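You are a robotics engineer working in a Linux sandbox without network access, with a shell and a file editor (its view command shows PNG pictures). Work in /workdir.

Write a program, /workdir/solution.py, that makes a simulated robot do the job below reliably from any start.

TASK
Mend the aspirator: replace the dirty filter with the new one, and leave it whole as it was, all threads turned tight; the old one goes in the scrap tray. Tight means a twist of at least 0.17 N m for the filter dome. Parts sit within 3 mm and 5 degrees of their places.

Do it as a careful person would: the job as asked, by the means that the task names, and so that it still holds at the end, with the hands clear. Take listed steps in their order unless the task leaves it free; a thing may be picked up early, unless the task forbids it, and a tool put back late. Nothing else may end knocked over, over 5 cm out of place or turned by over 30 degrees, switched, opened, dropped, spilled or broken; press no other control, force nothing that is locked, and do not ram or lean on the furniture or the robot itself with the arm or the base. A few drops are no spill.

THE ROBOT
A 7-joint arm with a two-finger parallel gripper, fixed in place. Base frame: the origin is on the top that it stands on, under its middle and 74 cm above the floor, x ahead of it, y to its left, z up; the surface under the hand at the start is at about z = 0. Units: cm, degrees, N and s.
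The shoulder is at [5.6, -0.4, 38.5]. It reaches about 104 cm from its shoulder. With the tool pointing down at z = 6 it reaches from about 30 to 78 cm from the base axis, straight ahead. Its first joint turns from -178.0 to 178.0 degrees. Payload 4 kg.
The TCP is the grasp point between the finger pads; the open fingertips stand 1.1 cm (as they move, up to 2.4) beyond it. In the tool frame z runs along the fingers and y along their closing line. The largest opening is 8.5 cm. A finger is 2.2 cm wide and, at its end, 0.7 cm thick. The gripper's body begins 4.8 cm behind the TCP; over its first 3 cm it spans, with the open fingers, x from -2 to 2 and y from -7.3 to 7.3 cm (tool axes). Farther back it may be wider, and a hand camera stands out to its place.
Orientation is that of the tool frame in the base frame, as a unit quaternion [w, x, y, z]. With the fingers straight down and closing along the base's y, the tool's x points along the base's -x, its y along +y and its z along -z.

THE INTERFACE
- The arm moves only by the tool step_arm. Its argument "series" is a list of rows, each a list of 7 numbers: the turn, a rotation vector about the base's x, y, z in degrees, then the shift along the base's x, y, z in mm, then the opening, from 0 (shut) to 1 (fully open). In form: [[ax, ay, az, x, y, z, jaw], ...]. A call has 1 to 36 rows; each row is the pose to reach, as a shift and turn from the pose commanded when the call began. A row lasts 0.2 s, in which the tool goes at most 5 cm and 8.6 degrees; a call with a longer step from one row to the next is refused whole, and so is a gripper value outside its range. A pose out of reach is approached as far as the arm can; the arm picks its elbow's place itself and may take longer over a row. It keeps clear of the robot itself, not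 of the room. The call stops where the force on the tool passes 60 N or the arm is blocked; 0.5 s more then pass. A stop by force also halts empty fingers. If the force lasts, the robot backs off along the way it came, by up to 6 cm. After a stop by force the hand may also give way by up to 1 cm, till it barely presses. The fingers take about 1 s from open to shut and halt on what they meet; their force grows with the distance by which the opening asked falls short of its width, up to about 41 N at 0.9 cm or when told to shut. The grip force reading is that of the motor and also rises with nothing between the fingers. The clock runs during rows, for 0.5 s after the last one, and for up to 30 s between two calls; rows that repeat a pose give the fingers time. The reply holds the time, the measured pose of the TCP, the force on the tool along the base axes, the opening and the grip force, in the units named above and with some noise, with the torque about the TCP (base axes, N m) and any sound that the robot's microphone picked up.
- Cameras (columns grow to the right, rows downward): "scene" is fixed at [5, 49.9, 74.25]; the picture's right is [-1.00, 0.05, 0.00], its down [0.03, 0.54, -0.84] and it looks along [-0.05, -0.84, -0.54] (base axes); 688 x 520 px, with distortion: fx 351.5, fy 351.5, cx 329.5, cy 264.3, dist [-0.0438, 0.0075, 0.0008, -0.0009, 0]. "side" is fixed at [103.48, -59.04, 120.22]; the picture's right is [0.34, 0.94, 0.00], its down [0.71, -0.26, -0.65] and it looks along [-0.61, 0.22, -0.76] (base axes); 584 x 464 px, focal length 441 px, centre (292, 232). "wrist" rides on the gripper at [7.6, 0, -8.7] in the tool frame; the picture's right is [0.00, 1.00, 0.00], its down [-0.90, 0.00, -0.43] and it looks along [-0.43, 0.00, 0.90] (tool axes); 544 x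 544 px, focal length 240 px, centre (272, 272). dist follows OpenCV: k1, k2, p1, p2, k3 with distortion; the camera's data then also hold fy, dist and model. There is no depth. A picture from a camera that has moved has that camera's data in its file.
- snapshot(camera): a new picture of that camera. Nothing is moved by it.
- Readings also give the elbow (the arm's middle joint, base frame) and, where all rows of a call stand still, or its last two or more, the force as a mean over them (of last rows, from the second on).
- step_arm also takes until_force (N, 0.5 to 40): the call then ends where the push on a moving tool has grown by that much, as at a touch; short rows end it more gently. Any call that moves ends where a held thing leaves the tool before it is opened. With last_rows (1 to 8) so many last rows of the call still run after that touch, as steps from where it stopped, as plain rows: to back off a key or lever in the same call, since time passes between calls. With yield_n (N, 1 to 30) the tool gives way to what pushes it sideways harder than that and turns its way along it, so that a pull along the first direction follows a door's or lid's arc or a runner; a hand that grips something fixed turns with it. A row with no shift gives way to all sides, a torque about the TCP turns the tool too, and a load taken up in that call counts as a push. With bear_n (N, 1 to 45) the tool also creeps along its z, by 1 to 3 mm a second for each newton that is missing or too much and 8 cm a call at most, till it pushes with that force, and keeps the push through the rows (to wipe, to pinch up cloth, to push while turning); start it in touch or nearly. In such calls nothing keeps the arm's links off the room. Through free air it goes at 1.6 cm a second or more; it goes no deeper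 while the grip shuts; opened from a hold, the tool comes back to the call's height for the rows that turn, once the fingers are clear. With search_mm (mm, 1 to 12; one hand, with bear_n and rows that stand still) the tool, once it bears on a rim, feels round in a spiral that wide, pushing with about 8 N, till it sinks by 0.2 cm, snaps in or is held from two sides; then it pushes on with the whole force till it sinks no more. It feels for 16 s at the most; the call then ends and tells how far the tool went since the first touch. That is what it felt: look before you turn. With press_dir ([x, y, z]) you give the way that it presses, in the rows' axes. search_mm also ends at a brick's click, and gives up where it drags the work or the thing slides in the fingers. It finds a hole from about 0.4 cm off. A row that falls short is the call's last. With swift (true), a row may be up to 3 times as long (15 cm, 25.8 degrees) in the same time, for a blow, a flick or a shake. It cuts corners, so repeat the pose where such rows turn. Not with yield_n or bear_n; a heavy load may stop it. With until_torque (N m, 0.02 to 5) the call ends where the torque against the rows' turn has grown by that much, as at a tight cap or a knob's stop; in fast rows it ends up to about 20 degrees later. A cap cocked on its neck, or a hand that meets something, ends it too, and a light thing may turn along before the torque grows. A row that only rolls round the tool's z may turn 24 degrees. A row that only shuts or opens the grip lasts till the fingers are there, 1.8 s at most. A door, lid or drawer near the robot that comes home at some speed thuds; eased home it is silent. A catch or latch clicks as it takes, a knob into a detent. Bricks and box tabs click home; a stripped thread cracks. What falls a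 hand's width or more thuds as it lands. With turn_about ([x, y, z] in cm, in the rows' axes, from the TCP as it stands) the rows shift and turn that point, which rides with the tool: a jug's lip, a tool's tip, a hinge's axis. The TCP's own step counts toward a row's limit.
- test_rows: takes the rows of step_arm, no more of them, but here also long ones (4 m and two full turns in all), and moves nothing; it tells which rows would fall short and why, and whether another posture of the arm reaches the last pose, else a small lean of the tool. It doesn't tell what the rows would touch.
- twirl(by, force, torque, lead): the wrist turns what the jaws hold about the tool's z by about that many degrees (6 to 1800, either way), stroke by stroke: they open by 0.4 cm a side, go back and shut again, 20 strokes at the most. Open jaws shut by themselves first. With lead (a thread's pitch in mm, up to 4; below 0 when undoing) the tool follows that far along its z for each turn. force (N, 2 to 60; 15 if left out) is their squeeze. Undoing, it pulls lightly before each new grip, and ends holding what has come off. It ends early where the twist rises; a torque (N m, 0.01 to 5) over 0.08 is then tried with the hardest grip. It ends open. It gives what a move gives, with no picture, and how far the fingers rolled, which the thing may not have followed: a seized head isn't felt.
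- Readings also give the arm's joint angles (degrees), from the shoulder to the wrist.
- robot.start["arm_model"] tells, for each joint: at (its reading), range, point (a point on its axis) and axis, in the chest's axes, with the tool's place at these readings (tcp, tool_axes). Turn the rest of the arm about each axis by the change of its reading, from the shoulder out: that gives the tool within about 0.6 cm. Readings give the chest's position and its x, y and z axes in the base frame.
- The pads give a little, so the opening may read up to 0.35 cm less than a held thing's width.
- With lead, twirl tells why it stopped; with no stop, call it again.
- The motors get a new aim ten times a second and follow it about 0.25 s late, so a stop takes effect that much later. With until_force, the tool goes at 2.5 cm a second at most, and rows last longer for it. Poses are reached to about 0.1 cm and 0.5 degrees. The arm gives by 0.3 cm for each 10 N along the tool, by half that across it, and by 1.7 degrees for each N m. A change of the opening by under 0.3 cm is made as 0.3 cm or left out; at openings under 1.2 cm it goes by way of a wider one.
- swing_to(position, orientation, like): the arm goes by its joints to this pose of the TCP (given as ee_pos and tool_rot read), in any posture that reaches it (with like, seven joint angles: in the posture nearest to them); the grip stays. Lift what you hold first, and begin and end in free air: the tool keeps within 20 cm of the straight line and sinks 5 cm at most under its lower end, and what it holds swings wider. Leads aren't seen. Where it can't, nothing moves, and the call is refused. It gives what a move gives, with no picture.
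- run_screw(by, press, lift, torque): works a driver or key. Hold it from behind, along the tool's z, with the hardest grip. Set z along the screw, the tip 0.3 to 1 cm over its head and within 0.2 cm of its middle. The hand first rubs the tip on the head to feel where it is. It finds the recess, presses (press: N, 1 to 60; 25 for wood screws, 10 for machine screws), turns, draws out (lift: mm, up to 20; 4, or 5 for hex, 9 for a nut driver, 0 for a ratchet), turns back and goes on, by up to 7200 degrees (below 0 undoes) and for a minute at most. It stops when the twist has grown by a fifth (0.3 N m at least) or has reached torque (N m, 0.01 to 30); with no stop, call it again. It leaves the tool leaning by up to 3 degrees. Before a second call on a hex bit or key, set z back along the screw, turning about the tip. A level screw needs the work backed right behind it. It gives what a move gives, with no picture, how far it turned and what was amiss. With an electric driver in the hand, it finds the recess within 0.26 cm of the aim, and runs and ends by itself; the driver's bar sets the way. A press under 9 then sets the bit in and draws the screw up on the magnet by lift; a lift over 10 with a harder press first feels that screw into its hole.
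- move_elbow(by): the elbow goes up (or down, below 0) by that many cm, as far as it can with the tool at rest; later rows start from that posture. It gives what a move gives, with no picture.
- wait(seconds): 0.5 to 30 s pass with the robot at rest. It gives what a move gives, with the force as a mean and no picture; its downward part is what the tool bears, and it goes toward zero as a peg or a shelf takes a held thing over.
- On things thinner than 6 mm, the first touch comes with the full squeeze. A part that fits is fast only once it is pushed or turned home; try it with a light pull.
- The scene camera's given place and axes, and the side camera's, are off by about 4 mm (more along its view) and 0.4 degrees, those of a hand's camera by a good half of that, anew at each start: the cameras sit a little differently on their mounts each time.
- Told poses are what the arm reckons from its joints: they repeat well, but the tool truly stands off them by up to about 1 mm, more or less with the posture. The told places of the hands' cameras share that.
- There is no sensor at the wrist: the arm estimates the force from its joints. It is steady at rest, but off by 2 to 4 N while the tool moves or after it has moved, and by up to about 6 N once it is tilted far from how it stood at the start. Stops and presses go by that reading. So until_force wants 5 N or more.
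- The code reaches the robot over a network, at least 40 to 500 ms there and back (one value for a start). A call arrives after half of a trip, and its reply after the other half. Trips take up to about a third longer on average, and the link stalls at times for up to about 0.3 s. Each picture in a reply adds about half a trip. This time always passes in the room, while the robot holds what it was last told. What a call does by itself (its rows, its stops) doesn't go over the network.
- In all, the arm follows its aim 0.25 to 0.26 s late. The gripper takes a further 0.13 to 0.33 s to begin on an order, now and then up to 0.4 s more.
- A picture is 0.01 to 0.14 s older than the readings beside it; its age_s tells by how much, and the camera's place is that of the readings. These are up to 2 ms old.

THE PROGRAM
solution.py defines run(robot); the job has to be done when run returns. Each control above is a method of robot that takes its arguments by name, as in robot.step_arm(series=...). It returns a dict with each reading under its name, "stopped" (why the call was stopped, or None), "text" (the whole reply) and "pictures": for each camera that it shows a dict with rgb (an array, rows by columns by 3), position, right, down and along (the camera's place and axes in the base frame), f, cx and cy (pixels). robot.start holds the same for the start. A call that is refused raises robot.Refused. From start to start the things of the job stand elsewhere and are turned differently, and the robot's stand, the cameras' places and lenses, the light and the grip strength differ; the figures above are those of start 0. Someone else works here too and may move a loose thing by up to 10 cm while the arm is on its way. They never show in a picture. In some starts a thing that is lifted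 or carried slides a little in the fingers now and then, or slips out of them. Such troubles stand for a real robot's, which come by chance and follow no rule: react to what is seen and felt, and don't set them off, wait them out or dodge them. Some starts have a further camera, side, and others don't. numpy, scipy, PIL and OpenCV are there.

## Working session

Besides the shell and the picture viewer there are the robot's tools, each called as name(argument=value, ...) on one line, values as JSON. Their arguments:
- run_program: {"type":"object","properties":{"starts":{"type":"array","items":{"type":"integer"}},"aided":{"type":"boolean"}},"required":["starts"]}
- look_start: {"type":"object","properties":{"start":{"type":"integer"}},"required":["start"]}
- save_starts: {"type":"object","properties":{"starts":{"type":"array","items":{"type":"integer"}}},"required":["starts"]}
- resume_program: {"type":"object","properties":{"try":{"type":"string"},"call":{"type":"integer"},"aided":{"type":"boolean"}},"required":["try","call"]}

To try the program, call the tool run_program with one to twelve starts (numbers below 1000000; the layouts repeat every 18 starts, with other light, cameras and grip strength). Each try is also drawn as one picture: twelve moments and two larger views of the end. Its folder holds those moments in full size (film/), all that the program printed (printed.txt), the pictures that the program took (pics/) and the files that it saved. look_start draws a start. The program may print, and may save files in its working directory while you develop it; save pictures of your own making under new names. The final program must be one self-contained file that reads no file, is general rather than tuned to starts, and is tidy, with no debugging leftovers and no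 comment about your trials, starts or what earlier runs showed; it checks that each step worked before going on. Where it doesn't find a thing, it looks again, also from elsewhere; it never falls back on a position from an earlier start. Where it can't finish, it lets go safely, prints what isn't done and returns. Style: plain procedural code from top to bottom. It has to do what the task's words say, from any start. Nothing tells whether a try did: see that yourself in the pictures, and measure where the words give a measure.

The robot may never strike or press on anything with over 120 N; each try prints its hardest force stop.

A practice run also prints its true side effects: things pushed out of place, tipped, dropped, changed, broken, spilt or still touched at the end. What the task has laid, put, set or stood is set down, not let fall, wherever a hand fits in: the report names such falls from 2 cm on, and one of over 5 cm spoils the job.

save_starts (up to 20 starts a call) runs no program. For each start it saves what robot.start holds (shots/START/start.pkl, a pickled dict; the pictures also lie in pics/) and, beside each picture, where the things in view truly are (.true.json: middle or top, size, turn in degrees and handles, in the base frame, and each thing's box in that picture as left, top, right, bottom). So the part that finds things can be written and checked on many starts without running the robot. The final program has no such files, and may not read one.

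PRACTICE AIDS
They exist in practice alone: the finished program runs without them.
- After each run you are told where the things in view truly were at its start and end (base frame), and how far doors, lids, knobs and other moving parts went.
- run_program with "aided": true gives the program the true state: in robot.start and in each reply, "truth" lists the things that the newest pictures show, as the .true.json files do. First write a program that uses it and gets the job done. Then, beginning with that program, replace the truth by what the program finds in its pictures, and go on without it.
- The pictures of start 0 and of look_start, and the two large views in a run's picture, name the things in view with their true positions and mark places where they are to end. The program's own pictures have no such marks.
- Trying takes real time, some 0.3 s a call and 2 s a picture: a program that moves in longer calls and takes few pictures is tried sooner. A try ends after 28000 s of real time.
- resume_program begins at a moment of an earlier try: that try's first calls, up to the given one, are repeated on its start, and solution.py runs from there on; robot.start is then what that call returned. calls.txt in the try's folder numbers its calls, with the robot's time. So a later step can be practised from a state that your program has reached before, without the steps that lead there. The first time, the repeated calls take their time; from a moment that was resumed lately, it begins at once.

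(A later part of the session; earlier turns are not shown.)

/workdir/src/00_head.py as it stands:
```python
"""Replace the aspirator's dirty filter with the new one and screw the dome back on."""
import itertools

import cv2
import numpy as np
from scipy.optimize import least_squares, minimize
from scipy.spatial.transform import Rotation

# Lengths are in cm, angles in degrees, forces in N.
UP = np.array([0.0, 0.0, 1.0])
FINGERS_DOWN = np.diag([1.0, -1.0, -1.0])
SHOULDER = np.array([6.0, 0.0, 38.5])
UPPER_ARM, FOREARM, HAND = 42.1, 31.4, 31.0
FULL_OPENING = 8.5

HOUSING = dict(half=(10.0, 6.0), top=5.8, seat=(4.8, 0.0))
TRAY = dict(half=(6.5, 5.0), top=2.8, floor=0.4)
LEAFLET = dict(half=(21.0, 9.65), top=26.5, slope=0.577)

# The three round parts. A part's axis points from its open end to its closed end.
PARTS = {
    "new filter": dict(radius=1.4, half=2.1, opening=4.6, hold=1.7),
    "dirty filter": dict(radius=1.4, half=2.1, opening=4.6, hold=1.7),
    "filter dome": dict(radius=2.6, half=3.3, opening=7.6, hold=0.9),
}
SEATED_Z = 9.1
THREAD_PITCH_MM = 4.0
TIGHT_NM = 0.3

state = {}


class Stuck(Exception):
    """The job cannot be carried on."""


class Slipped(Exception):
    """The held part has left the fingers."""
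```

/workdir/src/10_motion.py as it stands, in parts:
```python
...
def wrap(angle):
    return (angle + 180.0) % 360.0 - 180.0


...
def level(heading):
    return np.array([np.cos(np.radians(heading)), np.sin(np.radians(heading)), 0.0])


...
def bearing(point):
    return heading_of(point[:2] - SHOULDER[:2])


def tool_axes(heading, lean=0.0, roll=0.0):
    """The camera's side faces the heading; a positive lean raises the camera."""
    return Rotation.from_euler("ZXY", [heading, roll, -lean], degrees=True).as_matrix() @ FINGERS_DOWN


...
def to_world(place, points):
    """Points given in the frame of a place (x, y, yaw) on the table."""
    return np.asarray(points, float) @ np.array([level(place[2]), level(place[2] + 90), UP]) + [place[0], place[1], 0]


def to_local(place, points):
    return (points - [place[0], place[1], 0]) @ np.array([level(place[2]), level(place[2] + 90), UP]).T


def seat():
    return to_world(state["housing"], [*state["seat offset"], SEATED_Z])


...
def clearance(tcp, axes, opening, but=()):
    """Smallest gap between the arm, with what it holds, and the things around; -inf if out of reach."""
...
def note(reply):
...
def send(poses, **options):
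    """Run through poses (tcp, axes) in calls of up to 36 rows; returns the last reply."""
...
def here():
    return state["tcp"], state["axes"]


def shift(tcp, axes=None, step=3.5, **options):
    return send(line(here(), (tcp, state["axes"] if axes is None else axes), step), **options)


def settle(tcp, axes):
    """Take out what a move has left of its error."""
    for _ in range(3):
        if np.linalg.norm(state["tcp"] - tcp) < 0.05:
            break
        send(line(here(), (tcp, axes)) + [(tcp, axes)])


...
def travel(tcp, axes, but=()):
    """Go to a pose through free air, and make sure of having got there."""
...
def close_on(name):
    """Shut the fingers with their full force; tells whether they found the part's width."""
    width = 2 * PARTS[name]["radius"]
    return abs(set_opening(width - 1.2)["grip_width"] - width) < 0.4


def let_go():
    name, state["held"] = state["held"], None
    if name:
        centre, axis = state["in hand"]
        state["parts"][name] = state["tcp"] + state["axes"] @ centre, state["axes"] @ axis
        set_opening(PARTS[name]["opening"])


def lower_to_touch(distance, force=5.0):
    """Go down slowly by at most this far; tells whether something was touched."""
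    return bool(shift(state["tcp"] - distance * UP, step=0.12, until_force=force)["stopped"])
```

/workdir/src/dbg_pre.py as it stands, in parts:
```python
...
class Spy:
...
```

```bash
cd /workdir; cat > show.sh <<'E'
#!/bin/bash
# show.sh run [width]
sed "s/| moment[^|]*//; s/| joint angles[^|]*//; s/; the commanded pose.*//; s/('aspirat[^)]*), //" $1/printed.txt | cut -c1-${2:-220}
E
chmod +x show.sh; ./show.sh runs/009_start0 | grep -v SNAP
```

```text
      IN HAND [-0.31  0.02  1.58] 90 [-154.  -22.    0.]
2 step_arm travel 26  time: 199.6 | ee_pos: [61.99, 15.91, 13.96] | force: [-1.0, -0.1, 0.7] | grip_width: 2.75 | grasp_force: 40.4 
      IN HAND [-0.28 -0.06  1.56] 68 [16. -0.  0.]
4 step_arm travel 5  time: 201.9 | ee_pos: [62.04, 16.01, 7.99] | force: [-1.3, -0.9, 0.6] | grip_width: 2.75 | grasp_force: 40.6 
      IN HAND [-0.29 -0.02  1.59] 48 [16. 20. -0.]
6 step_arm travel 4  time: 204.2 | ee_pos: [61.97, 16.04, 8.09] | force: [-2.0, -0.7, -0.9] | grip_width: 2.75 | grasp_force: 41.2 
      IN HAND [-0.37 -0.02  1.6 ] 23 [16. 45. -0.]
8 step_arm travel 5  time: 206.5 | ee_pos: [61.95, 15.98, 7.97] | force: [-3.6, 1.2, -0.5] | grip_width: 2.75 | grasp_force: 40.3 
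      IN HAND [-0.31 -0.07  1.55] 0 [16. 68. -0.]
10 step_arm travel 10  time: 210.2 | ee_pos: [62.09, 15.99, 7.95] | force: [0.7, 0.3, 0.3] | grip_width: 2.75 | grasp_force: 40.8 
      IN HAND [-0.3   0.02  1.55] 68 [16. -0.  0.]
12 step_arm travel 4  time: 212.5 | ee_pos: [62.01, 16.03, 11.06] | force: [-1.4, -0.7, -0.4] | grip_width: 2.75 | grasp_force: 40.8 
      IN HAND [-0.27  0.01  1.57] 48 [16. 20. -0.]
14 step_arm travel 5  time: 214.9 | ee_pos: [61.89, 15.94, 10.95] | force: [-0.2, 0.4, 0.6] | grip_width: 2.75 | grasp_force: 40.8 
      IN HAND [-0.21  0.01  1.55] 23 [16. 45.  0.]
16 step_arm travel 4  time: 217.0 | ee_pos: [62.1, 16.12, 11.1] | force: [-2.9, 1.1, 1.2] | grip_width: 2.75 | grasp_force: 40.9 
      IN HAND [-0.33 -0.01  1.59] 0 [16. 68. -0.]
18 step_arm travel 11  time: 220.9 | ee_pos: [62.01, 15.98, 10.9] | force: [-0.5, -2.1, 0.4] | grip_width: 2.75 | grasp_force: 40.6 
      IN HAND [-0.33 -0.01  1.5 ] 68 [16.  0.  0.]
20 step_arm travel 4  time: 223.0 | ee_pos: [61.91, 15.99, 14.04] | force: [-0.5, -0.8, -0.8] | grip_width: 2.75 | grasp_force: 40.9 
      IN HAND [-0.26  0.06  1.54] 48 [16. 20. -0.]
22 step_arm travel 5  time: 225.4 | ee_pos: [61.96, 16.0, 13.95] | force: [-1.9, 0.3, -0.7] | grip_width: 2.75 | grasp_force: 41.2 
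      IN HAND [-0.32 -0.06  1.58] 23 [16. 45. -0.]
24 step_arm travel 4  time: 227.6 | ee_pos: [62.06, 15.97, 14.06] | force: [-3.7, 1.7, 0.0] | grip_width: 2.75 | grasp_force: 40.8 
      IN HAND [-0.27 -0.05  1.63] 0 [16. 68.  0.]
26 step_arm travel 11  time: 231.6 | ee_pos: [62.02, 16.03, 13.94] | force: [-1.5, 0.8, -0.6] | grip_width: 2.75 | grasp_force: 40.6 
      IN HAND [-0.25  0.08  1.54] 68 [16. -0.  0.]
28 step_arm travel 13  time: 235.9 | ee_pos: [60.64, 15.49, 3.88] | force: [-3.4, -0.2, 1.3] | grip_width: 2.75 | grasp_force: 41.1 
      IN HAND [-0.33 -0.06  1.56] 0 [16. 68. -0.]
30 step_arm shift<lower_to_touch 17 {'until_force': 5.0} time: 239.6 | ee_pos: [60.66, 15.52, 2.99] | force: [-3.5, 0.6, 1.4] | grip_width: 2.75 | grasp_force: 40.8 | stopped in row 12: the force on the tool changed by a
31 step_arm set_opening<let_go 2  time: 241.3 | ee_pos: [60.66, 15.52, 2.98] | force: [-3.1, 0.8, 0.6] | mean force: [-3.1, 0.82, 0.67] | grip_width: 4.64 | grasp_force: 0.1 
32 step_arm shift 3  time: 242.7 | ee_pos: [60.65, 15.54, 11.04] | force: [-1.6, 1.4, -1.1] | grip_width: 4.64 | grasp_force: 0.0 
33 step_arm travel 11  time: 246.2 | ee_pos: [62.05, 16.04, 11.93] | force: [-1.3, -1.0, -0.1] | grip_width: 4.64 | grasp_force: 0.1 
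      IN HAND [-0.08  0.06  9.83] 0 [16. -0. -0.]
35 step_arm travel 3  time: 248.1 | ee_pos: [62.09, 15.86, 8.14] | force: [-0.9, 0.7, 1.4] | grip_width: 4.64 | grasp_force: 0.2 
36 step_arm shift 5  time: 249.9 | ee_pos: [61.96, 15.92, 3.77] | force: [-0.8, -0.1, 0.1] | grip_width: 4.64 | grasp_force: 0.1 
37 step_arm settle 2  time: 251.1 | ee_pos: [61.95, 15.92, 3.78] | force: [-0.6, -0.9, -0.4] | grip_width: 4.64 | grasp_force: 0.0 
38 step_arm settle 2  time: 252.2 | ee_pos: [62.03, 15.93, 3.78] | force: [-1.1, -0.5, -0.5] | grip_width: 4.64 | grasp_force: 0.0 
39 step_arm set_opening<close_on 2  time: 254.3 | ee_pos: [62.03, 15.92, 3.78] | force: [-1.2, -0.6, -0.6] | mean force: [-1.24, -0.62, -0.64] | grip_width: 2.81 | grasp_force: 41.0 
      IN HAND [-0.04  0.02  1.68] 0 [16.  0.  0.]
41 step_arm travel 14  time: 258.4 | ee_pos: [55.28, -12.62, 14.14] | force: [0.7, 0.5, -1.4] | grip_width: 2.81 | grasp_force: 41.0 
      IN HAND [-0.08 -0.01  1.74] 1 [-14.  -0.  -0.]
43 move_elbow  0 {'by': 30} time: 259.9 | ee_pos: [55.29, -12.57, 14.15] | force: [0.6, 0.4, -1.3] | grip_width: 2.81 | grasp_force: 40.2 | out of reach, approached as far as the arm can: row 1
44 wait  0 {'seconds': 0.5} time: 261.2 | ee_pos: [55.29, -12.57, 14.15] | force: [0.6, 0.4, -1.2] | mean force: [0.56, 0.41, -1.32] | grip_width: 2.81 | grasp_force: 41.4 
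```

```bash
cd /workdir; cat > src/exp_c.py <<'E'

def truth_now(name='new filter'):
    T = {}
    r = state['robot'].snapshot(camera='wrist')
    for t in r['truth']:
        if 'centre' in t or t['name'] not in T: T[t['name']] = t
    if name in T: print('      IN HAND', T[name]['centre'], np.round(state['axes'].T @ (T[name]['centre'] - state['tcp']), 2), T[name]['tilt'], T[name]['yaw'], T['aspirator']['centre'], T['aspirator']['yaw'])
    return T

def run(robot):
    robot = Spy(robot)
    state.update(robot=robot, held=None, parts={}, opening=1.6)
    note(robot.start)
    state['housing'] = (*to_world((59.4, -15.1, 141), [0, 0.6, 0])[:2], 141)
    state['seat offset'] = to_local(state['housing'], np.array([55.3, -12.5, 0]))[:2]
    state['tray'] = (41.4, -1.0, 115); state['leaflet'] = (32.7, -22.1, 140)
    state['parts'] = {'filter dome': (np.array([66.1, 0, 3.3]), UP), 'dirty filter': (np.array([41.4, -1, 2.5]), UP)}
    R = tool_axes(bearing(seat()))
    state['held'] = 'new filter'; state['in hand'] = (np.array([0, 0, 1.7]), -UP)
    for off in ((0, 0), (0.12, 0), (0.24, 0), (-0.12, 0), (-0.24, 0), (0, 0.15), (0, -0.15), (0.36, 0)):
        p = seat() + [*off, 3.6]
        shift(p, R, step=1); settle(p, R)
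        print('   offset', off, state['tcp'] - seat())
        lower_to_touch(2.0, 5)
        print('   touch', off, state['tcp'] - seat())
    send([here()] * 5, bear_n=10, search_mm=5)
    truth_now()
    for f in (15, 25, 35, 45):
        send([here()] * 8, bear_n=f)
        truth_now()
    shift(state['tcp'] + [0, 0, 1.2], step=0.2)
    let_go(); truth_now()
    shift(state['tcp'] + 6 * UP); state['opening'] = 7.6
    c = np.array([66.1, 0, 3.3])
    travel(c + 8 * UP, R); c = np.array(truth_now('filter dome')['filter dome']['centre'])
    shift(c + 0.9 * UP, R); settle(c + 0.9 * UP, R); close_on('filter dome'); truth_now('filter dome')
    state['held'] = 'filter dome'; state['in hand'] = (np.array([0, 0, 0.9]), -UP)
    travel(seat() + 7.5 * UP, R); truth_now('filter dome')
    for off in ((0.36, 0), (0.24, 0), (0.12, 0), (-0.24, 0), (0, 0.2), (0, 0)):
        p = seat() + [*off, 3.0]
        shift(p, R, step=1); settle(p, R)
        print('   offset', off, state['tcp'] - seat())
        lower_to_touch(2.0, 5)
        print('   touch', off, state['tcp'] - seat())
    truth_now('filter dome')
    for k in range(3):
        r = note(robot.twirl(by=1200, force=25, lead=4, torque=0.3)) if k else None
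        if not k:
            state['held'] = None; continue
        truth_now('filter dome')
        if 'stopped' in r['text']: break
E
cat src/00_head.py src/10_motion.py src/dbg_pre.py src/exp_c.py > solution.py; tail -1 runs/009_start0/calls.txt
```

```text
115 261.2 s wait
```

resume_program(try="runs/009_start0", call=115, aided=true)

```text
start 0: the program crashed; ended at 261 s after 1 calls; force stops 1, the hardest at 69 N; side effects: none; picture: runs/010_start0/film.png
truly, at the start (base frame, cm): aspirator middle [59.4, -15.1, 4.2], turned 141.0 degrees; new filter middle [70.0, -31.7, 2.3], turned -154.0 degrees; filter dome middle [55.3, -12.5, 9.1], turned 141.0 degrees; dirty filter middle [55.3, -12.5, 9.1], turned 141.0 degrees; scrap tray top [41.4, -1.0, 0.4], turned 115.0 degrees; filter leaflet middle [32.7, -22.1, 13.3], turned 140.0 degrees
truly, at the end (base frame, cm): aspirator middle [59.4, -15.1, 4.2], turned 141.0 degrees; new filter middle [66.7, -25.5, 1.4], turned 170.0 degrees; filter dome middle [66.1, 0.0, 3.3], turned 143.0 degrees; dirty filter middle [41.3, -1.1, 2.5], turned 152.0 degrees; scrap tray top [41.4, -1.0, 0.4], turned 115.0 degrees; scrap tray middle [41.4, -1.0, 1.4], turned 115.0 degrees; filter board middle [73.1, -28.7, 0.5], turned 136.0 degrees; filter leaflet middle [28.9, -27.8, 13.3], turned 127.0 degrees
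1 step_arm shift 30  time: 260.9 | ee_pos: [55.28, -12.43, 12.74] | force: [0.4, 0.6, 1.3] | moment: [0.01, 0.13, 0.06] | grip_width: 1.6 | grasp_force: 0.0 | joint angles: [-6.2, 46.5, 13.3, 93.6, -14.8, 41.6, 12.3] | hardest press of base, trunk or arm so far: 35 N | stops so far: 1, the hardest at 69 N
Traceback (most recent call last):
  File "solution.py", line 352, in run
    shift(p, R, step=1); settle(p, R)
    ~~~~~^^^^^^^^^^^^^^
  File "solution.py", line 234, in shift
    return send(line(here(), (tcp, state["axes"] if axes is None else axes), step), **options)
  File "solution.py", line 194, in send
    reply = note(state["robot"].step_arm(series=np.round(rows, 4).tolist(), **options))
  File "solution.py", line 183, in note
    raise Slipped()
<run_path>.Slipped
```

```bash
cd /workdir; ./show.sh runs/010_start0 330 | grep -v 'SNAP\|settle\|step_arm shift [0-9]'
```

```text
Traceback (most recent call last):
  File "solution.py", line 352, in run
  File "solution.py", line 234, in shift
    return send(line(here(), (tcp, state["axes"] if axes is None else axes), step), **options)
  File "solution.py", line 194, in send
    reply = note(state["robot"].step_arm(series=np.round(rows, 4).tolist(), **options))
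  File "solution.py", line 183, in note
    raise Slipped()
<run_path>.Slipped
```

```bash
cd /workdir; cat > src/exp_d.py <<'E'

def all_truth(r, T):
    for t in r['truth']:
        if 'centre' in t or t['name'] not in T: T[t['name']] = t
    return T

def snap_over(): return state['robot'].snapshot(camera='wrist')
def snap_cal(): return state['robot'].snapshot(camera='wrist')
def snap_new(): return state['robot'].snapshot(camera='wrist')
def snap_tray(): return state['robot'].snapshot(camera='wrist')
def snap_scene(): return state['robot'].snapshot(camera='scene')

def run(robot):
    robot = Spy(robot)
    state.update(robot=robot, held=None, parts={}, opening=FULL_OPENING)
    note(robot.start)
    T = all_truth(robot.start, {})
    a = T['aspirator']; H = (*to_world((*a['centre'][:2], a['yaw']), [0, 0.6, 0])[:2], a['yaw'])
    shift(np.r_[state['tcp'][:2], 40])
    p = np.array([H[0], H[1], 40]); b = bearing(p)
    travel(p, tool_axes(b, 12)); all_truth(snap_over(), T)
    front = H[2] - 90
    p = np.array([H[0], H[1], 38]) + 12 * level(front); p -= level(bearing(p)) * max(0, np.linalg.norm(p[:2] - SHOULDER[:2]) - 58)
    travel(p, tool_axes(bearing(p) + np.clip(wrap(front - bearing(p)), -100, 100), 12)); all_truth(snap_over(), T)
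    state['housing'] = H
    state['seat offset'] = to_local(H, np.array(T['filter dome']['centre']))[:2]
    print('seat offset', state['seat offset'])
    t = T['scrap tray']; state['tray'] = (*t.get('centre', t.get('top'))[:2], t['yaw'])
    t = T['filter leaflet']; state['leaflet'] = (*t['centre'][:2], t['yaw'])
    print('PLACES', H, state['tray'], state['leaflet'])
    state['parts'] = {'filter dome': (seat(), UP)}
    b = bearing(seat())
    for dz, spin in ((13, 0), (7, 120), (7, 0), (7, -120)):
        travel(seat() + dz * UP, tool_axes(b + spin)); snap_cal()
    c = np.array([*state['tray'][:2], 14]); travel(c, tool_axes(bearing(c))); snap_tray()
    c = np.array(T['new filter']['centre']); b = bearing(c)
    far = max(0, np.linalg.norm(c[:2] - SHOULDER[:2]) - 66)
    travel(c + 12 * UP - max(5, far) * level(b), tool_axes(b, 10 if far > 5 else 0)); snap_new()
    for spin in (100, -100):
        p = c + 6 * UP - far * level(b)
        if clearance(p, tool_axes(b + spin), 8.5) > 1:
            travel(p, tool_axes(b + spin)); snap_new()
E
cat src/00_head.py src/10_motion.py src/dbg_pre.py src/exp_d.py > solution.py
```

```text
(no output)
```

run_program(starts=[1,2,4,5,6,7,8,9,11,12,15,16], aided=true)

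```text
start 1: the program ran to its end; ended at 58 s after 23 calls; force stops 0; side effects: none; picture: runs/011_start1/film.png
truly, at the start (base frame, cm): aspirator middle [60.7, -11.2, 4.2], turned 143.0 degrees; new filter middle [70.5, -24.6, 2.3], turned -147.0 degrees; filter dome middle [56.5, -8.8, 9.1], turned 143.0 degrees; dirty filter middle [56.5, -8.8, 9.1], turned 143.0 degrees; scrap tray top [41.9, 0.1, 0.4], turned 133.0 degrees; scrap tray middle [41.9, 0.1, 1.4], turned 133.0 degrees
truly, at the end (base frame, cm): aspirator middle [60.7, -11.2, 4.2], turned 143.0 degrees; new filter middle [70.5, -24.6, 2.3], turned -147.0 degrees; filter dome middle [56.5, -8.8, 9.1], turned 143.0 degrees; dirty filter middle [56.5, -8.8, 9.1], turned 143.0 degrees; scrap tray top [41.9, 0.1, 0.4], turned 133.0 degrees; filter board middle [69.4, -28.1, 0.5], turned 139.0 degrees; filter leaflet middle [38.8, -26.6, 13.3], turned 148.0 degrees; scrap tray middle [41.9, 0.1, 1.4], turned 133.0 degrees
ce: 0.0 | joint angles: [18.6, 52.2, 50.5, 92.2, -45.7, 58.5, -83.4]
13 move_elbow travel 0 {'by': 30} time: 33.4 | ee_pos: [56.54, -8.84, 16.12] | force: [-1.7, -1.6, 0.6] | moment: [0.24, -0.29, -0.08] | grip_width: 8.53 | grasp_force: 0.1 | joint angles: [2.2, 44.4, 20.2, 91.5, -19.2, 47.8, -104.4] | out of reach, approached as far as the arm can: row 1
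14 SNAP 6 snap_cal [('aspirat', [60.7, -11.2, 4.2], 143.0, 0), ('new fil', [70.5, -24.6, 2.3], -147.0, 90), ('filter ', [56.5, -8.8, 9.1], 143.0, 0), ('dirty f', [56.5, -8.8, 9.1], 143.0, 0)]
15 step_arm travel 19  time: 38.8 | ee_pos: [41.85, 0.08, 13.93] | force: [-2.7, -1.7, 1.3] | moment: [0.23, -0.4, -0.01] | grip_width: 8.53 | grasp_force: 0.1 | joint angles: [-9.6, 34.4, -13.0, 122.3, 17.6, 25.2, -16.7]
16 SNAP 7 snap_tray [('aspirat', [60.7, -11.2, 4.2], 143.0, 0), ('new fil', [70.5, -24.6, 2.3], -147.0, 90), ('filter ', [56.5, -8.8, 9.1], 143.0, 0), ('dirty f', [56.5, -8.8, 9.1], 143.0, 0)]
17 step_arm travel 13  time: 42.9 | ee_pos: [65.97, -22.94, 14.47] | force: [0.1, -2.4, 0.1] | moment: [0.27, -0.06, -0.05] | grip_width: 8.53 | grasp_force: 0.2 | joint angles: [-25.2, 60.2, -10.2, 57.4, 9.9, 63.2, -5.4]
18 SNAP 8 snap_new [('aspirat', [60.7, -11.2, 4.2], 143.0, 0), ('new fil', [70.5, -24.6, 2.3], -147.0, 90), ('filter ', [56.5, -8.8, 9.1], 143.0, 0), ('dirty f', [56.5, -8.8, 9.1], 143.0, 0)]
19 step_arm travel 16  time: 47.8 | ee_pos: [67.55, -23.44, 8.13] | force: [-0.9, -2.5, 0.3] | moment: [0.39, -0.3, 0.01] | grip_width: 8.53 | grasp_force: 0.1 | joint angles: [-31.5, 70.6, -29.5, 52.2, 31.2, 63.9, 84.9]
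20 move_elbow travel 0 {'by': 30} time: 49.6 | ee_pos: [67.57, -23.41, 8.16] | force: [-1.7, -3.0, 0.2] | moment: [0.45, -0.34, -0.08] | grip_width: 8.53 | grasp_force: 0.1 | joint angles: [-26.5, 68.2, -14.9, 52.6, 15.9, 61.0, 92.1] | out of reach, approached as far as the arm can: row 1
21 SNAP 9 snap_new [('aspirat', [60.7, -11.2, 4.2], 143.0, 0), ('new fil', [70.5, -24.6, 2.3], -147.0, 90), ('filter ', [56.5, -8.8, 9.1], 143.0, 0), ('dirty f', [56.5, -8.8, 9.1], 143.0, 0)]
22 step_arm travel 29  time: 57.1 | ee_pos: [67.64, -23.55, 8.28] | force: [-1.0, -1.3, -0.1] | moment: [0.25, -0.2, -0.04] | grip_width: 8.53 | grasp_force: 0.0 | joint angles: [-11.6, 68.3, 25.3, 53.4, -26.5, 63.1, -86.7]
23 SNAP 10 snap_new [('aspirat', [60.7, -11.2, 4.2], 143.0, 0), ('new fil', [70.5, -24.6, 2.3], -147.0, 90), ('filter ', [56.5, -8.8, 9.1], 143.0, 0), ('dirty f', [56.5, -8.8, 9.1], 143.0, 0)]

start 2: the program crashed; ended at 31 s after 14 calls; force stops 0; side effects: none; picture: runs/011_start2/film.png
truly, at the start (base frame, cm): aspirator middle [36.4, 48.7, 4.2], turned 92.0 degrees; new filter middle [30.9, 23.2, 1.9], turned -154.0 degrees; filter dome middle [35.6, 53.4, 9.1], turned 92.0 degrees; dirty filter middle [35.6, 53.4, 9.1], turned 92.0 degrees; scrap tray top [32.9, 73.2, 0.4], turned 82.0 degrees; filter leaflet middle [10.5, 49.8, 13.3], turned 87.0 degrees
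truly, at the end (base frame, cm): aspirator middle [36.4, 48.7, 4.2], turned 92.0 degrees; new filter middle [30.9, 23.2, 1.9], turned -154.0 degrees; filter dome middle [35.6, 53.4, 9.1], turned 92.0 degrees; dirty filter middle [35.6, 53.4, 9.1], turned 92.0 degrees; scrap tray top [32.9, 73.2, 0.4], turned 82.0 degrees; scrap tray middle [32.9, 73.2, 1.4], turned 82.0 degrees; filter leaflet middle [10.5, 49.8, 13.3], turned 87.0 degrees; filter board middle [33.3, 29.6, 0.5], turned 97.0 degrees
_width: 8.53 | grasp_force: 0.1 | joint angles: [69.7, 50.7, 19.5, 63.8, -16.2, 68.2, 10.2]
7 SNAP 3 snap_cal [('aspirat', [36.4, 48.7, 4.2], 92.0, 0), ('new fil', [30.9, 23.2, 1.9], -154.0, 104), ('filter ', [35.6, 53.4, 9.1], 92.0, 0), ('dirty f', [35.6, 53.4, 9.1], 92.0, 0)]
8 step_arm travel 18  time: 18.7 | ee_pos: [35.65, 53.46, 16.13] | force: [0.4, -0.2, 0.5] | moment: [-0.03, -0.02, -0.02] | grip_width: 8.53 | grasp_force: 0.1 | joint angles: [56.8, 54.6, -8.5, 66.4, 7.9, 59.6, 115.3]
9 SNAP 4 snap_cal [('aspirat', [36.4, 48.7, 4.2], 92.0, 0), ('new fil', [30.9, 23.2, 1.9], -154.0, 104), ('filter ', [35.6, 53.4, 9.1], 92.0, 0), ('dirty f', [35.6, 53.4, 9.1], 92.0, 0)]
10 step_arm travel 18  time: 23.7 | ee_pos: [35.56, 53.37, 16.09] | force: [0.2, -0.2, -0.3] | moment: [-0.02, 0.11, 0.01] | grip_width: 8.53 | grasp_force: 0.0 | joint angles: [70.4, 54.8, 20.4, 67.7, -19.3, 60.7, 12.2]
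11 SNAP 5 snap_cal [('aspirat', [36.4, 48.7, 4.2], 92.0, 0), ('new fil', [30.9, 23.2, 1.9], -154.0, 104), ('filter ', [35.6, 53.4, 9.1], 92.0, 0), ('dirty f', [35.6, 53.4, 9.1], 92.0, 0)]
12 step_arm travel 16  time: 28.4 | ee_pos: [35.62, 53.37, 16.14] | force: [1.3, -0.8, -0.3] | moment: [0.13, 0.27, 0.02] | grip_width: 8.53 | grasp_force: 0.0 | joint angles: [81.5, 60.2, 46.7, 68.1, -42.8, 68.6, -94.0]
13 move_elbow travel 0 {'by': 30} time: 30.5 | ee_pos: [35.62, 53.39, 16.14] | force: [0.5, -1.0, -1.0] | moment: [-0.03, 0.1, 0.08] | grip_width: 8.53 | grasp_force: 0.1 | joint angles: [70.4, 54.8, 20.2, 67.4, -18.9, 60.9, -107.8] | out of reach, approached as far as the arm can: row 1
14 SNAP 6 snap_cal [('aspirat', [36.4, 48.7, 4.2], 92.0, 0), ('new fil', [30.9, 23.2, 1.9], -154.0, 104), ('filter ', [35.6, 53.4, 9.1], 92.0, 0), ('dirty f', [35.6, 53.4, 9.1], 92.0, 0)]
Traceback (most recent call last):
  File "solution.py", line 365, in run
    c = np.array([*state['tray'][:2], 14]); travel(c, tool_axes(bearing(c))); snap_tray()
                                            ~~~~~~^^^^^^^^^^^^^^^^^^^^^^^^^^
  File "solution.py", line 269, in travel
    send(route(tcp, axes, but))
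         ~~~~~^^^^^^^^^^^^^^^^
  File "solution.py", line 262, in route
    raise Stuck("there is no free way for the arm")
<run_path>.Stuck: there is no free way for the arm

start 4: the program ran to its end; ended at 52 s after 25 calls; force stops 0; side effects: none; picture: runs/011_start4/film.png
truly, at the start (base frame, cm): aspirator middle [61.5, -12.3, 4.2], turned 152.0 degrees; new filter middle [74.4, -27.7, 2.3], turned 42.0 degrees; filter dome middle [57.0, -10.6, 9.1], turned 152.0 degrees; dirty filter middle [57.0, -10.6, 9.1], turned 152.0 degrees; scrap tray top [43.8, -0.5, 0.4], turned 126.0 degrees; scrap tray middle [43.8, -0.5, 1.4], turned 126.0 degrees; filter leaflet middle [40.4, -26.9, 13.3], turned 145.0 degrees
truly, at the end (base frame, cm): aspirator middle [61.5, -12.3, 4.2], turned 152.0 degrees; new filter middle [74.4, -27.7, 2.3], turned 42.0 degrees; filter dome middle [57.0, -10.6, 9.1], turned 152.0 degrees; dirty filter middle [57.0, -10.6, 9.1], turned 152.0 degrees; scrap tray top [43.8, -0.5, 0.4], turned 126.0 degrees; filter board middle [74.2, -30.9, 0.5], turned 119.0 degrees; filter leaflet middle [40.4, -26.9, 13.3], turned 145.0 degrees; scrap tray middle [43.8, -0.5, 1.4], turned 126.0 degrees
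7.8, -107.5] | out of reach, approached as far as the arm can: row 1
15 SNAP 6 snap_cal [('aspirat', [61.5, -12.3, 4.2], 152.0, 0), ('new fil', [74.4, -27.7, 2.3], 42.0, 90), ('filter ', [57.0, -10.6, 9.1], 152.0, 0), ('dirty f', [57.0, -10.6, 9.1], 152.0, 0)]
16 step_arm travel 19  time: 34.5 | ee_pos: [43.79, -0.39, 13.93] | force: [-1.5, -1.1, 0.1] | moment: [0.09, -0.23, -0.03] | grip_width: 8.52 | grasp_force: 0.0 | joint angles: [-12.4, 36.1, -16.3, 118.7, 21.0, 28.0, -20.5]
17 SNAP 7 snap_tray [('aspirat', [61.5, -12.3, 4.2], 152.0, 0), ('new fil', [74.4, -27.7, 2.3], 42.0, 90), ('filter ', [57.0, -10.6, 9.1], 152.0, 0), ('dirty f', [57.0, -10.6, 9.1], 152.0, 0)]
18 step_arm travel 13  time: 37.9 | ee_pos: [67.16, -24.82, 14.34] | force: [1.5, -0.1, -0.2] | moment: [0.08, 0.29, 0.03] | grip_width: 8.52 | grasp_force: 0.0 | joint angles: [-29.5, 56.6, -15.0, 68.2, 16.6, 47.3, -9.9]
19 SNAP 8 snap_new [('aspirat', [61.5, -12.3, 4.2], 152.0, 0), ('new fil', [74.4, -27.7, 2.3], 42.0, 90), ('filter ', [57.0, -10.6, 9.1], 152.0, 0), ('dirty f', [57.0, -10.6, 9.1], 152.0, 0)]
20 step_arm travel 16  time: 41.8 | ee_pos: [67.27, -24.79, 8.35] | force: [2.2, 0.2, 1.1] | moment: [-0.1, 0.54, -0.02] | grip_width: 8.52 | grasp_force: 0.0 | joint angles: [-34.3, 71.6, -34.8, 51.8, 36.7, 65.2, 82.3]
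21 move_elbow travel 0 {'by': 30} time: 43.6 | ee_pos: [67.26, -24.77, 8.34] | force: [0.5, 1.0, -0.1] | moment: [-0.26, -0.05, -0.08] | grip_width: 8.52 | grasp_force: 0.0 | joint angles: [-26.1, 67.6, -10.4, 52.5, 11.0, 60.5, 94.2] | out of reach, approached as far as the arm can: row 1
22 SNAP 9 snap_new [('aspirat', [61.5, -12.3, 4.2], 152.0, 0), ('new fil', [74.4, -27.7, 2.3], 42.0, 90), ('filter ', [57.0, -10.6, 9.1], 152.0, 0), ('dirty f', [57.0, -10.6, 9.1], 152.0, 0)]
23 step_arm travel 29  time: 50.3 | ee_pos: [67.09, -24.75, 8.28] | force: [0.6, -1.2, 0.6] | moment: [0.15, 0.03, 0.04] | grip_width: 8.52 | grasp_force: 0.0 | joint angles: [-10.7, 68.9, 30.3, 53.9, -31.3, 64.0, -84.2]
24 move_elbow travel 0 {'by': 30} time: 51.9 | ee_pos: [67.11, -24.74, 8.28] | force: [2.7, -0.2, -0.2] | moment: [-0.01, 0.34, -0.12] | grip_width: 8.52 | grasp_force: 0.1 | joint angles: [-17.7, 67.0, 11.3, 53.4, -11.7, 60.5, -93.7] | out of reach, approached as far as the arm can: row 1
25 SNAP 10 snap_new [('aspirat', [61.5, -12.3, 4.2], 152.0, 0), ('new fil', [74.4, -27.7, 2.3], 42.0, 90), ('filter ', [57.0, -10.6, 9.1], 152.0, 0), ('dirty f', [57.0, -10.6, 9.1], 152.0, 0)]

start 5: the program ran to its end; ended at 58 s after 24 calls; force stops 0; side effects: none; picture: runs/011_start5/film.png
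truly, at the start (base frame, cm): aspirator middle [54.1, -19.5, 4.2], turned 121.0 degrees; new filter middle [66.4, -38.7, 2.3], turned -121.0 degrees; filter dome middle [51.1, -15.7, 9.1], turned 121.0 degrees; dirty filter middle [51.1, -15.7, 9.1], turned 121.0 degrees; scrap tray top [35.4, -5.8, 0.4], turned 145.0 degrees; filter leaflet middle [39.4, -36.6, 13.3], turned 133.0 degrees; filter board middle [67.0, -36.2, 0.5], turned 138.0 degrees; scrap tray middle [35.4, -5.8, 1.4], turned 145.0 degrees
truly, at the end (base frame, cm): aspirator middle [54.1, -19.5, 4.2], turned 121.0 degrees; new filter middle [66.4, -38.7, 2.3], turned -121.0 degrees; filter dome middle [51.1, -15.7, 9.1], turned 121.0 degrees; dirty filter middle [51.1, -15.7, 9.1], turned 121.0 degrees; scrap tray top [35.4, -5.8, 0.4], turned 145.0 degrees; filter board middle [67.0, -36.2, 0.5], turned 138.0 degrees; filter leaflet middle [39.4, -36.6, 13.3], turned 133.0 degrees; scrap tray middle [35.4, -5.8, 1.4], turned 145.0 degrees
.0 | joint angles: [14.1, 51.4, 56.4, 100.2, -50.5, 57.7, -77.0]
14 move_elbow travel 0 {'by': 30} time: 33.3 | ee_pos: [51.07, -15.66, 16.1] | force: [-1.4, -0.8, 1.0] | moment: [0.15, -0.38, 0.07] | grip_width: 8.52 | grasp_force: 0.0 | joint angles: [-15.9, 40.0, 5.3, 98.9, -5.2, 41.5, -115.2] | out of reach, approached as far as the arm can: row 1
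15 SNAP 6 snap_cal [('aspirat', [54.1, -19.5, 4.2], 121.0, 0), ('new fil', [66.4, -38.7, 2.3], -121.0, 90), ('filter ', [51.1, -15.7, 9.1], 121.0, 0), ('dirty f', [51.1, -15.7, 9.1], 121.0, 0)]
16 step_arm travel 19  time: 38.6 | ee_pos: [35.36, -5.8, 13.98] | force: [0.0, -1.2, 4.0] | moment: [0.28, -0.19, -0.14] | grip_width: 8.52 | grasp_force: 0.1 | joint angles: [-28.6, 32.3, -23.1, 132.8, 36.3, 20.8, -36.7]
17 SNAP 7 snap_tray [('aspirat', [54.1, -19.5, 4.2], 121.0, 0), ('new fil', [66.4, -38.7, 2.3], -121.0, 90), ('filter ', [51.1, -15.7, 9.1], 121.0, 0), ('dirty f', [51.1, -15.7, 9.1], 121.0, 0)]
18 step_arm travel 15  time: 43.2 | ee_pos: [61.62, -35.64, 14.27] | force: [-1.7, -1.0, 1.6] | moment: [0.25, -0.21, 0.1] | grip_width: 8.52 | grasp_force: 0.1 | joint angles: [-43.7, 58.1, -23.8, 68.0, 27.3, 48.9, -17.1]
19 SNAP 8 snap_new [('aspirat', [54.1, -19.5, 4.2], 121.0, 0), ('new fil', [66.4, -38.7, 2.3], -121.0, 90), ('filter ', [51.1, -15.7, 9.1], 121.0, 0), ('dirty f', [51.1, -15.7, 9.1], 121.0, 0)]
20 step_arm travel 16  time: 47.8 | ee_pos: [61.64, -35.54, 8.35] | force: [1.0, -1.1, 0.7] | moment: [0.03, -0.1, 0.06] | grip_width: 8.52 | grasp_force: 0.2 | joint angles: [-47.0, 73.9, -43.2, 51.1, 44.9, 68.5, 79.4]
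21 move_elbow travel 0 {'by': 30} time: 49.9 | ee_pos: [61.6, -35.54, 8.36] | force: [0.3, 0.0, 1.8] | moment: [-0.15, -0.17, 0.12] | grip_width: 8.52 | grasp_force: 0.0 | joint angles: [-39.5, 68.7, -18.4, 51.8, 19.4, 62.2, 90.4] | out of reach, approached as far as the arm can: row 1
22 SNAP 9 snap_new [('aspirat', [54.1, -19.5, 4.2], 121.0, 0), ('new fil', [66.4, -38.7, 2.3], -121.0, 90), ('filter ', [51.1, -15.7, 9.1], 121.0, 0), ('dirty f', [51.1, -15.7, 9.1], 121.0, 0)]
23 step_arm travel 28  time: 56.9 | ee_pos: [61.51, -35.67, 8.23] | force: [0.9, -1.1, 1.3] | moment: [0.14, 0.01, 0.05] | grip_width: 8.52 | grasp_force: 0.0 | joint angles: [-24.0, 68.2, 23.4, 53.3, -24.5, 62.7, -87.5]
24 SNAP 10 snap_new [('aspirat', [54.1, -19.5, 4.2], 121.0, 0), ('new fil', [66.4, -38.7, 2.3], -121.0, 90), ('filter ', [51.1, -15.7, 9.1], 121.0, 0), ('dirty f', [51.1, -15.7, 9.1], 121.0, 0)]

start 6: the program crashed; ended at 29 s after 15 calls; force stops 0; side effects: none; picture: runs/011_start6/film.png
truly, at the start (base frame, cm): aspirator middle [6.4, -60.3, 4.2], turned -42.0 degrees; new filter middle [1.1, -36.6, 2.3], turned 21.0 degrees; filter dome middle [10.4, -63.1, 9.1], turned -42.0 degrees; dirty filter middle [10.4, -63.1, 9.1], turned -42.0 degrees; scrap tray top [30.1, -71.0, 0.4], turned -79.0 degrees; filter board middle [-0.4, -39.2, 0.5], turned -39.0 degrees
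truly, at the end (base frame, cm): aspirator middle [6.4, -60.3, 4.2], turned -42.0 degrees; new filter middle [1.1, -36.6, 2.3], turned 21.0 degrees; filter dome middle [10.4, -63.1, 9.1], turned -42.0 degrees; dirty filter middle [10.4, -63.1, 9.1], turned -42.0 degrees; scrap tray top [30.1, -71.0, 0.4], turned -79.0 degrees; scrap tray middle [30.1, -71.0, 1.4], turned -79.0 degrees; filter leaflet middle [34.2, -44.8, 13.3], turned -52.0 degrees; filter board middle [-0.4, -39.2, 0.5], turned -39.0 degrees
ime: 15.8 | ee_pos: [10.49, -63.07, 16.06] | force: [-0.8, 0.4, 1.0] | moment: [-0.21, -0.1, 0.08] | grip_width: 8.53 | grasp_force: 0.0 | joint angles: [-101.5, 63.1, -39.5, 59.1, 37.5, 69.1, 99.6]
9 move_elbow travel 0 {'by': 30} time: 18.1 | ee_pos: [10.46, -63.07, 16.08] | force: [0.0, 0.3, 0.4] | moment: [-0.18, 0.08, -0.04] | grip_width: 8.53 | grasp_force: 0.1 | joint angles: [-88.1, 57.1, -4.9, 60.2, 4.7, 62.8, 117.3] | out of reach, approached as far as the arm can: row 1
10 SNAP 4 snap_cal [('aspirat', [6.4, -60.3, 4.2], -42.0, 0), ('new fil', [1.1, -36.6, 2.3], 21.0, 90), ('filter ', [10.4, -63.1, 9.1], -42.0, 0), ('dirty f', [10.4, -63.1, 9.1], -42.0, 0)]
11 step_arm travel 16  time: 22.5 | ee_pos: [10.41, -63.05, 16.09] | force: [0.2, 0.7, 0.3] | moment: [-0.28, 0.09, -0.05] | grip_width: 8.53 | grasp_force: 0.1 | joint angles: [-76.4, 58.0, 23.0, 60.9, -21.6, 65.0, 12.6]
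12 SNAP 5 snap_cal [('aspirat', [6.4, -60.3, 4.2], -42.0, 0), ('new fil', [1.1, -36.6, 2.3], 21.0, 90), ('filter ', [10.4, -63.1, 9.1], -42.0, 0), ('dirty f', [10.4, -63.1, 9.1], -42.0, 0)]
13 step_arm travel 16  time: 26.8 | ee_pos: [10.44, -63.12, 16.12] | force: [-0.7, 0.6, 0.7] | moment: [-0.19, -0.02, 0.08] | grip_width: 8.53 | grasp_force: 0.0 | joint angles: [-67.0, 63.1, 47.7, 61.1, -43.9, 72.3, -96.0]
14 move_elbow travel 0 {'by': 30} time: 28.7 | ee_pos: [10.38, -63.12, 16.13] | force: [1.3, 0.3, -0.4] | moment: [-0.11, 0.22, 0.07] | grip_width: 8.53 | grasp_force: 0.1 | joint angles: [-76.9, 57.9, 21.8, 60.5, -20.4, 65.1, -108.0] | out of reach, approached as far as the arm can: row 1
15 SNAP 6 snap_cal [('aspirat', [6.4, -60.3, 4.2], -42.0, 0), ('new fil', [1.1, -36.6, 2.3], 21.0, 90), ('filter ', [10.4, -63.1, 9.1], -42.0, 0), ('dirty f', [10.4, -63.1, 9.1], -42.0, 0)]
Traceback (most recent call last):
  File "solution.py", line 365, in run
    c = np.array([*state['tray'][:2], 14]); travel(c, tool_axes(bearing(c))); snap_tray()
                                            ~~~~~~^^^^^^^^^^^^^^^^^^^^^^^^^^
  File "solution.py", line 269, in travel
    send(route(tcp, axes, but))
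         ~~~~~^^^^^^^^^^^^^^^^
  File "solution.py", line 262, in route
    raise Stuck("there is no free way for the arm")
<run_path>.Stuck: there is no free way for the arm

start 7: the program crashed; ended at 31 s after 15 calls; force stops 0; side effects: none; picture: runs/011_start7/film.png
truly, at the start (base frame, cm): aspirator middle [13.3, -57.0, 4.2], turned -39.0 degrees; new filter middle [9.1, -44.0, 1.4], turned -28.0 degrees; filter dome middle [17.4, -59.6, 9.1], turned -39.0 degrees; dirty filter middle [17.4, -59.6, 9.1], turned -39.0 degrees; scrap tray top [30.5, -71.8, 0.4], turned -62.0 degrees; filter leaflet middle [37.4, -50.4, 13.3], turned -40.0 degrees
truly, at the end (base frame, cm): aspirator middle [13.3, -57.0, 4.2], turned -39.0 degrees; new filter middle [9.1, -44.0, 1.4], turned -28.0 degrees; filter dome middle [17.4, -59.6, 9.1], turned -39.0 degrees; dirty filter middle [17.4, -59.6, 9.1], turned -39.0 degrees; scrap tray top [30.5, -71.8, 0.4], turned -62.0 degrees; filter leaflet middle [37.4, -50.4, 13.3], turned -40.0 degrees; scrap tray middle [30.5, -71.8, 1.4], turned -62.0 degrees; filter board middle [-0.4, -44.2, 0.5], turned -38.0 degrees
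e_pos: [17.48, -59.69, 16.17] | force: [-0.6, -0.1, -0.9] | moment: [0.07, -0.1, -0.01] | grip_width: 8.51 | grasp_force: 0.1 | joint angles: [-93.9, 58.1, -32.5, 66.8, 30.8, 63.1, 101.2]
9 move_elbow travel 0 {'by': 30} time: 18.9 | ee_pos: [17.45, -59.61, 16.18] | force: [-1.0, -1.4, -1.1] | moment: [0.31, -0.12, -0.02] | grip_width: 8.51 | grasp_force: 0.1 | joint angles: [-81.8, 53.8, -5.3, 67.7, 5.0, 58.6, 117.0] | out of reach, approached as far as the arm can: row 1
10 SNAP 4 snap_cal [('aspirat', [13.3, -57.0, 4.2], -39.0, 0), ('new fil', [9.1, -44.0, 1.4], -28.0, 90), ('filter ', [17.4, -59.6, 9.1], -39.0, 0), ('dirty f', [17.4, -59.6, 9.1], -39.0, 0)]
11 step_arm travel 18  time: 23.6 | ee_pos: [17.41, -59.57, 16.04] | force: [0.4, 0.2, -0.3] | moment: [0.05, 0.21, -0.09] | grip_width: 8.51 | grasp_force: 0.0 | joint angles: [-67.5, 54.8, 24.4, 69.0, -22.8, 60.5, 14.8]
12 SNAP 5 snap_cal [('aspirat', [13.3, -57.0, 4.2], -39.0, 0), ('new fil', [9.1, -44.0, 1.4], -28.0, 90), ('filter ', [17.4, -59.6, 9.1], -39.0, 0), ('dirty f', [17.4, -59.6, 9.1], -39.0, 0)]
13 step_arm travel 17  time: 28.2 | ee_pos: [17.44, -59.62, 16.05] | force: [0.1, -0.8, -0.2] | moment: [0.04, -0.01, 0.05] | grip_width: 8.51 | grasp_force: 0.1 | joint angles: [-57.2, 60.6, 49.2, 69.3, -44.8, 68.7, -93.1]
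14 move_elbow travel 0 {'by': 30} time: 30.3 | ee_pos: [17.39, -59.65, 16.11] | force: [-0.1, -1.0, 0.4] | moment: [0.14, -0.05, -0.06] | grip_width: 8.51 | grasp_force: 0.0 | joint angles: [-70.5, 54.1, 18.2, 68.4, -16.8, 59.8, -109.4] | out of reach, approached as far as the arm can: row 1
15 SNAP 6 snap_cal [('aspirat', [13.3, -57.0, 4.2], -39.0, 0), ('new fil', [9.1, -44.0, 1.4], -28.0, 90), ('filter ', [17.4, -59.6, 9.1], -39.0, 0), ('dirty f', [17.4, -59.6, 9.1], -39.0, 0)]
Traceback (most recent call last):
  File "solution.py", line 365, in run
    c = np.array([*state['tray'][:2], 14]); travel(c, tool_axes(bearing(c))); snap_tray()
                                            ~~~~~~^^^^^^^^^^^^^^^^^^^^^^^^^^
  File "solution.py", line 269, in travel
    send(route(tcp, axes, but))
         ~~~~~^^^^^^^^^^^^^^^^
  File "solution.py", line 262, in route
    raise Stuck("there is no free way for the arm")
<run_path>.Stuck: there is no free way for the arm

start 8: the program ran to its end; ended at 48 s after 24 calls; force stops 0; side effects: none; picture: runs/011_start8/film.png
truly, at the start (base frame, cm): aspirator middle [61.5, -8.8, 4.2], turned 136.0 degrees; new filter middle [76.8, -36.1, 1.4], turned 149.0 degrees; filter dome middle [57.6, -5.9, 9.1], turned 136.0 degrees; dirty filter middle [57.6, -5.9, 9.1], turned 136.0 degrees; scrap tray top [41.8, 2.3, 0.4], turned 129.0 degrees; filter leaflet middle [30.2, -21.8, 13.3], turned 149.0 degrees; scrap tray middle [41.8, 2.3, 1.4], turned 129.0 degrees; filter board middle [68.7, -25.4, 0.5], turned 126.0 degrees
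truly, at the end (base frame, cm): aspirator middle [61.5, -8.8, 4.2], turned 136.0 degrees; new filter middle [76.8, -36.1, 1.4], turned 149.0 degrees; filter dome middle [57.6, -5.9, 9.1], turned 136.0 degrees; dirty filter middle [57.6, -5.9, 9.1], turned 136.0 degrees; scrap tray top [41.8, 2.3, 0.4], turned 129.0 degrees; filter board middle [68.7, -25.4, 0.5], turned 126.0 degrees; filter leaflet middle [30.2, -21.8, 13.3], turned 149.0 degrees; scrap tray middle [41.8, 2.3, 1.4], turned 129.0 degrees
0.1, -14.9, 47.6, -107.5] | out of reach, approached as far as the arm can: row 1
14 SNAP 6 snap_cal [('aspirat', [61.5, -8.8, 4.2], 136.0, 0), ('new fil', [76.8, -36.1, 1.4], 149.0, 90), ('filter ', [57.6, -5.9, 9.1], 136.0, 0), ('dirty f', [57.6, -5.9, 9.1], 136.0, 0)]
15 step_arm travel 19  time: 30.5 | ee_pos: [41.74, 2.31, 13.97] | force: [-1.2, 0.1, 1.0] | moment: [-0.03, -0.13, -0.04] | grip_width: 8.51 | grasp_force: 0.1 | joint angles: [-8.1, 34.7, -16.1, 122.4, 22.0, 25.6, -21.6]
16 SNAP 7 snap_tray [('aspirat', [61.5, -8.8, 4.2], 136.0, 0), ('new fil', [76.8, -36.1, 1.4], 149.0, 90), ('filter ', [57.6, -5.9, 9.1], 136.0, 0), ('dirty f', [57.6, -5.9, 9.1], 136.0, 0)]
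17 step_arm travel 17  time: 34.6 | ee_pos: [64.76, -30.01, 13.37] | force: [-1.1, -1.1, 2.0] | moment: [0.29, -0.17, 0.18] | grip_width: 8.51 | grasp_force: 0.1 | joint angles: [-33.4, 57.0, -13.0, 68.9, 15.2, 45.6, -9.7]
18 SNAP 8 snap_new [('aspirat', [61.5, -8.8, 4.2], 136.0, 0), ('new fil', [76.8, -36.1, 1.4], 149.0, 90), ('filter ', [57.6, -5.9, 9.1], 136.0, 0), ('dirty f', [57.6, -5.9, 9.1], 136.0, 0)]
19 step_arm travel 16  time: 38.4 | ee_pos: [64.85, -29.98, 7.49] | force: [-0.5, 1.2, 2.0] | moment: [-0.04, -0.07, -0.12] | grip_width: 8.51 | grasp_force: 0.1 | joint angles: [-38.8, 72.2, -33.4, 51.6, 35.4, 64.4, 83.3]
20 move_elbow travel 0 {'by': 30} time: 40.3 | ee_pos: [64.85, -29.97, 7.46] | force: [0.4, -1.1, -0.5] | moment: [0.23, 0.02, -0.28] | grip_width: 8.51 | grasp_force: 0.1 | joint angles: [-30.7, 68.5, -9.5, 52.2, 10.1, 60.1, 95.0] | out of reach, approached as far as the arm can: row 1
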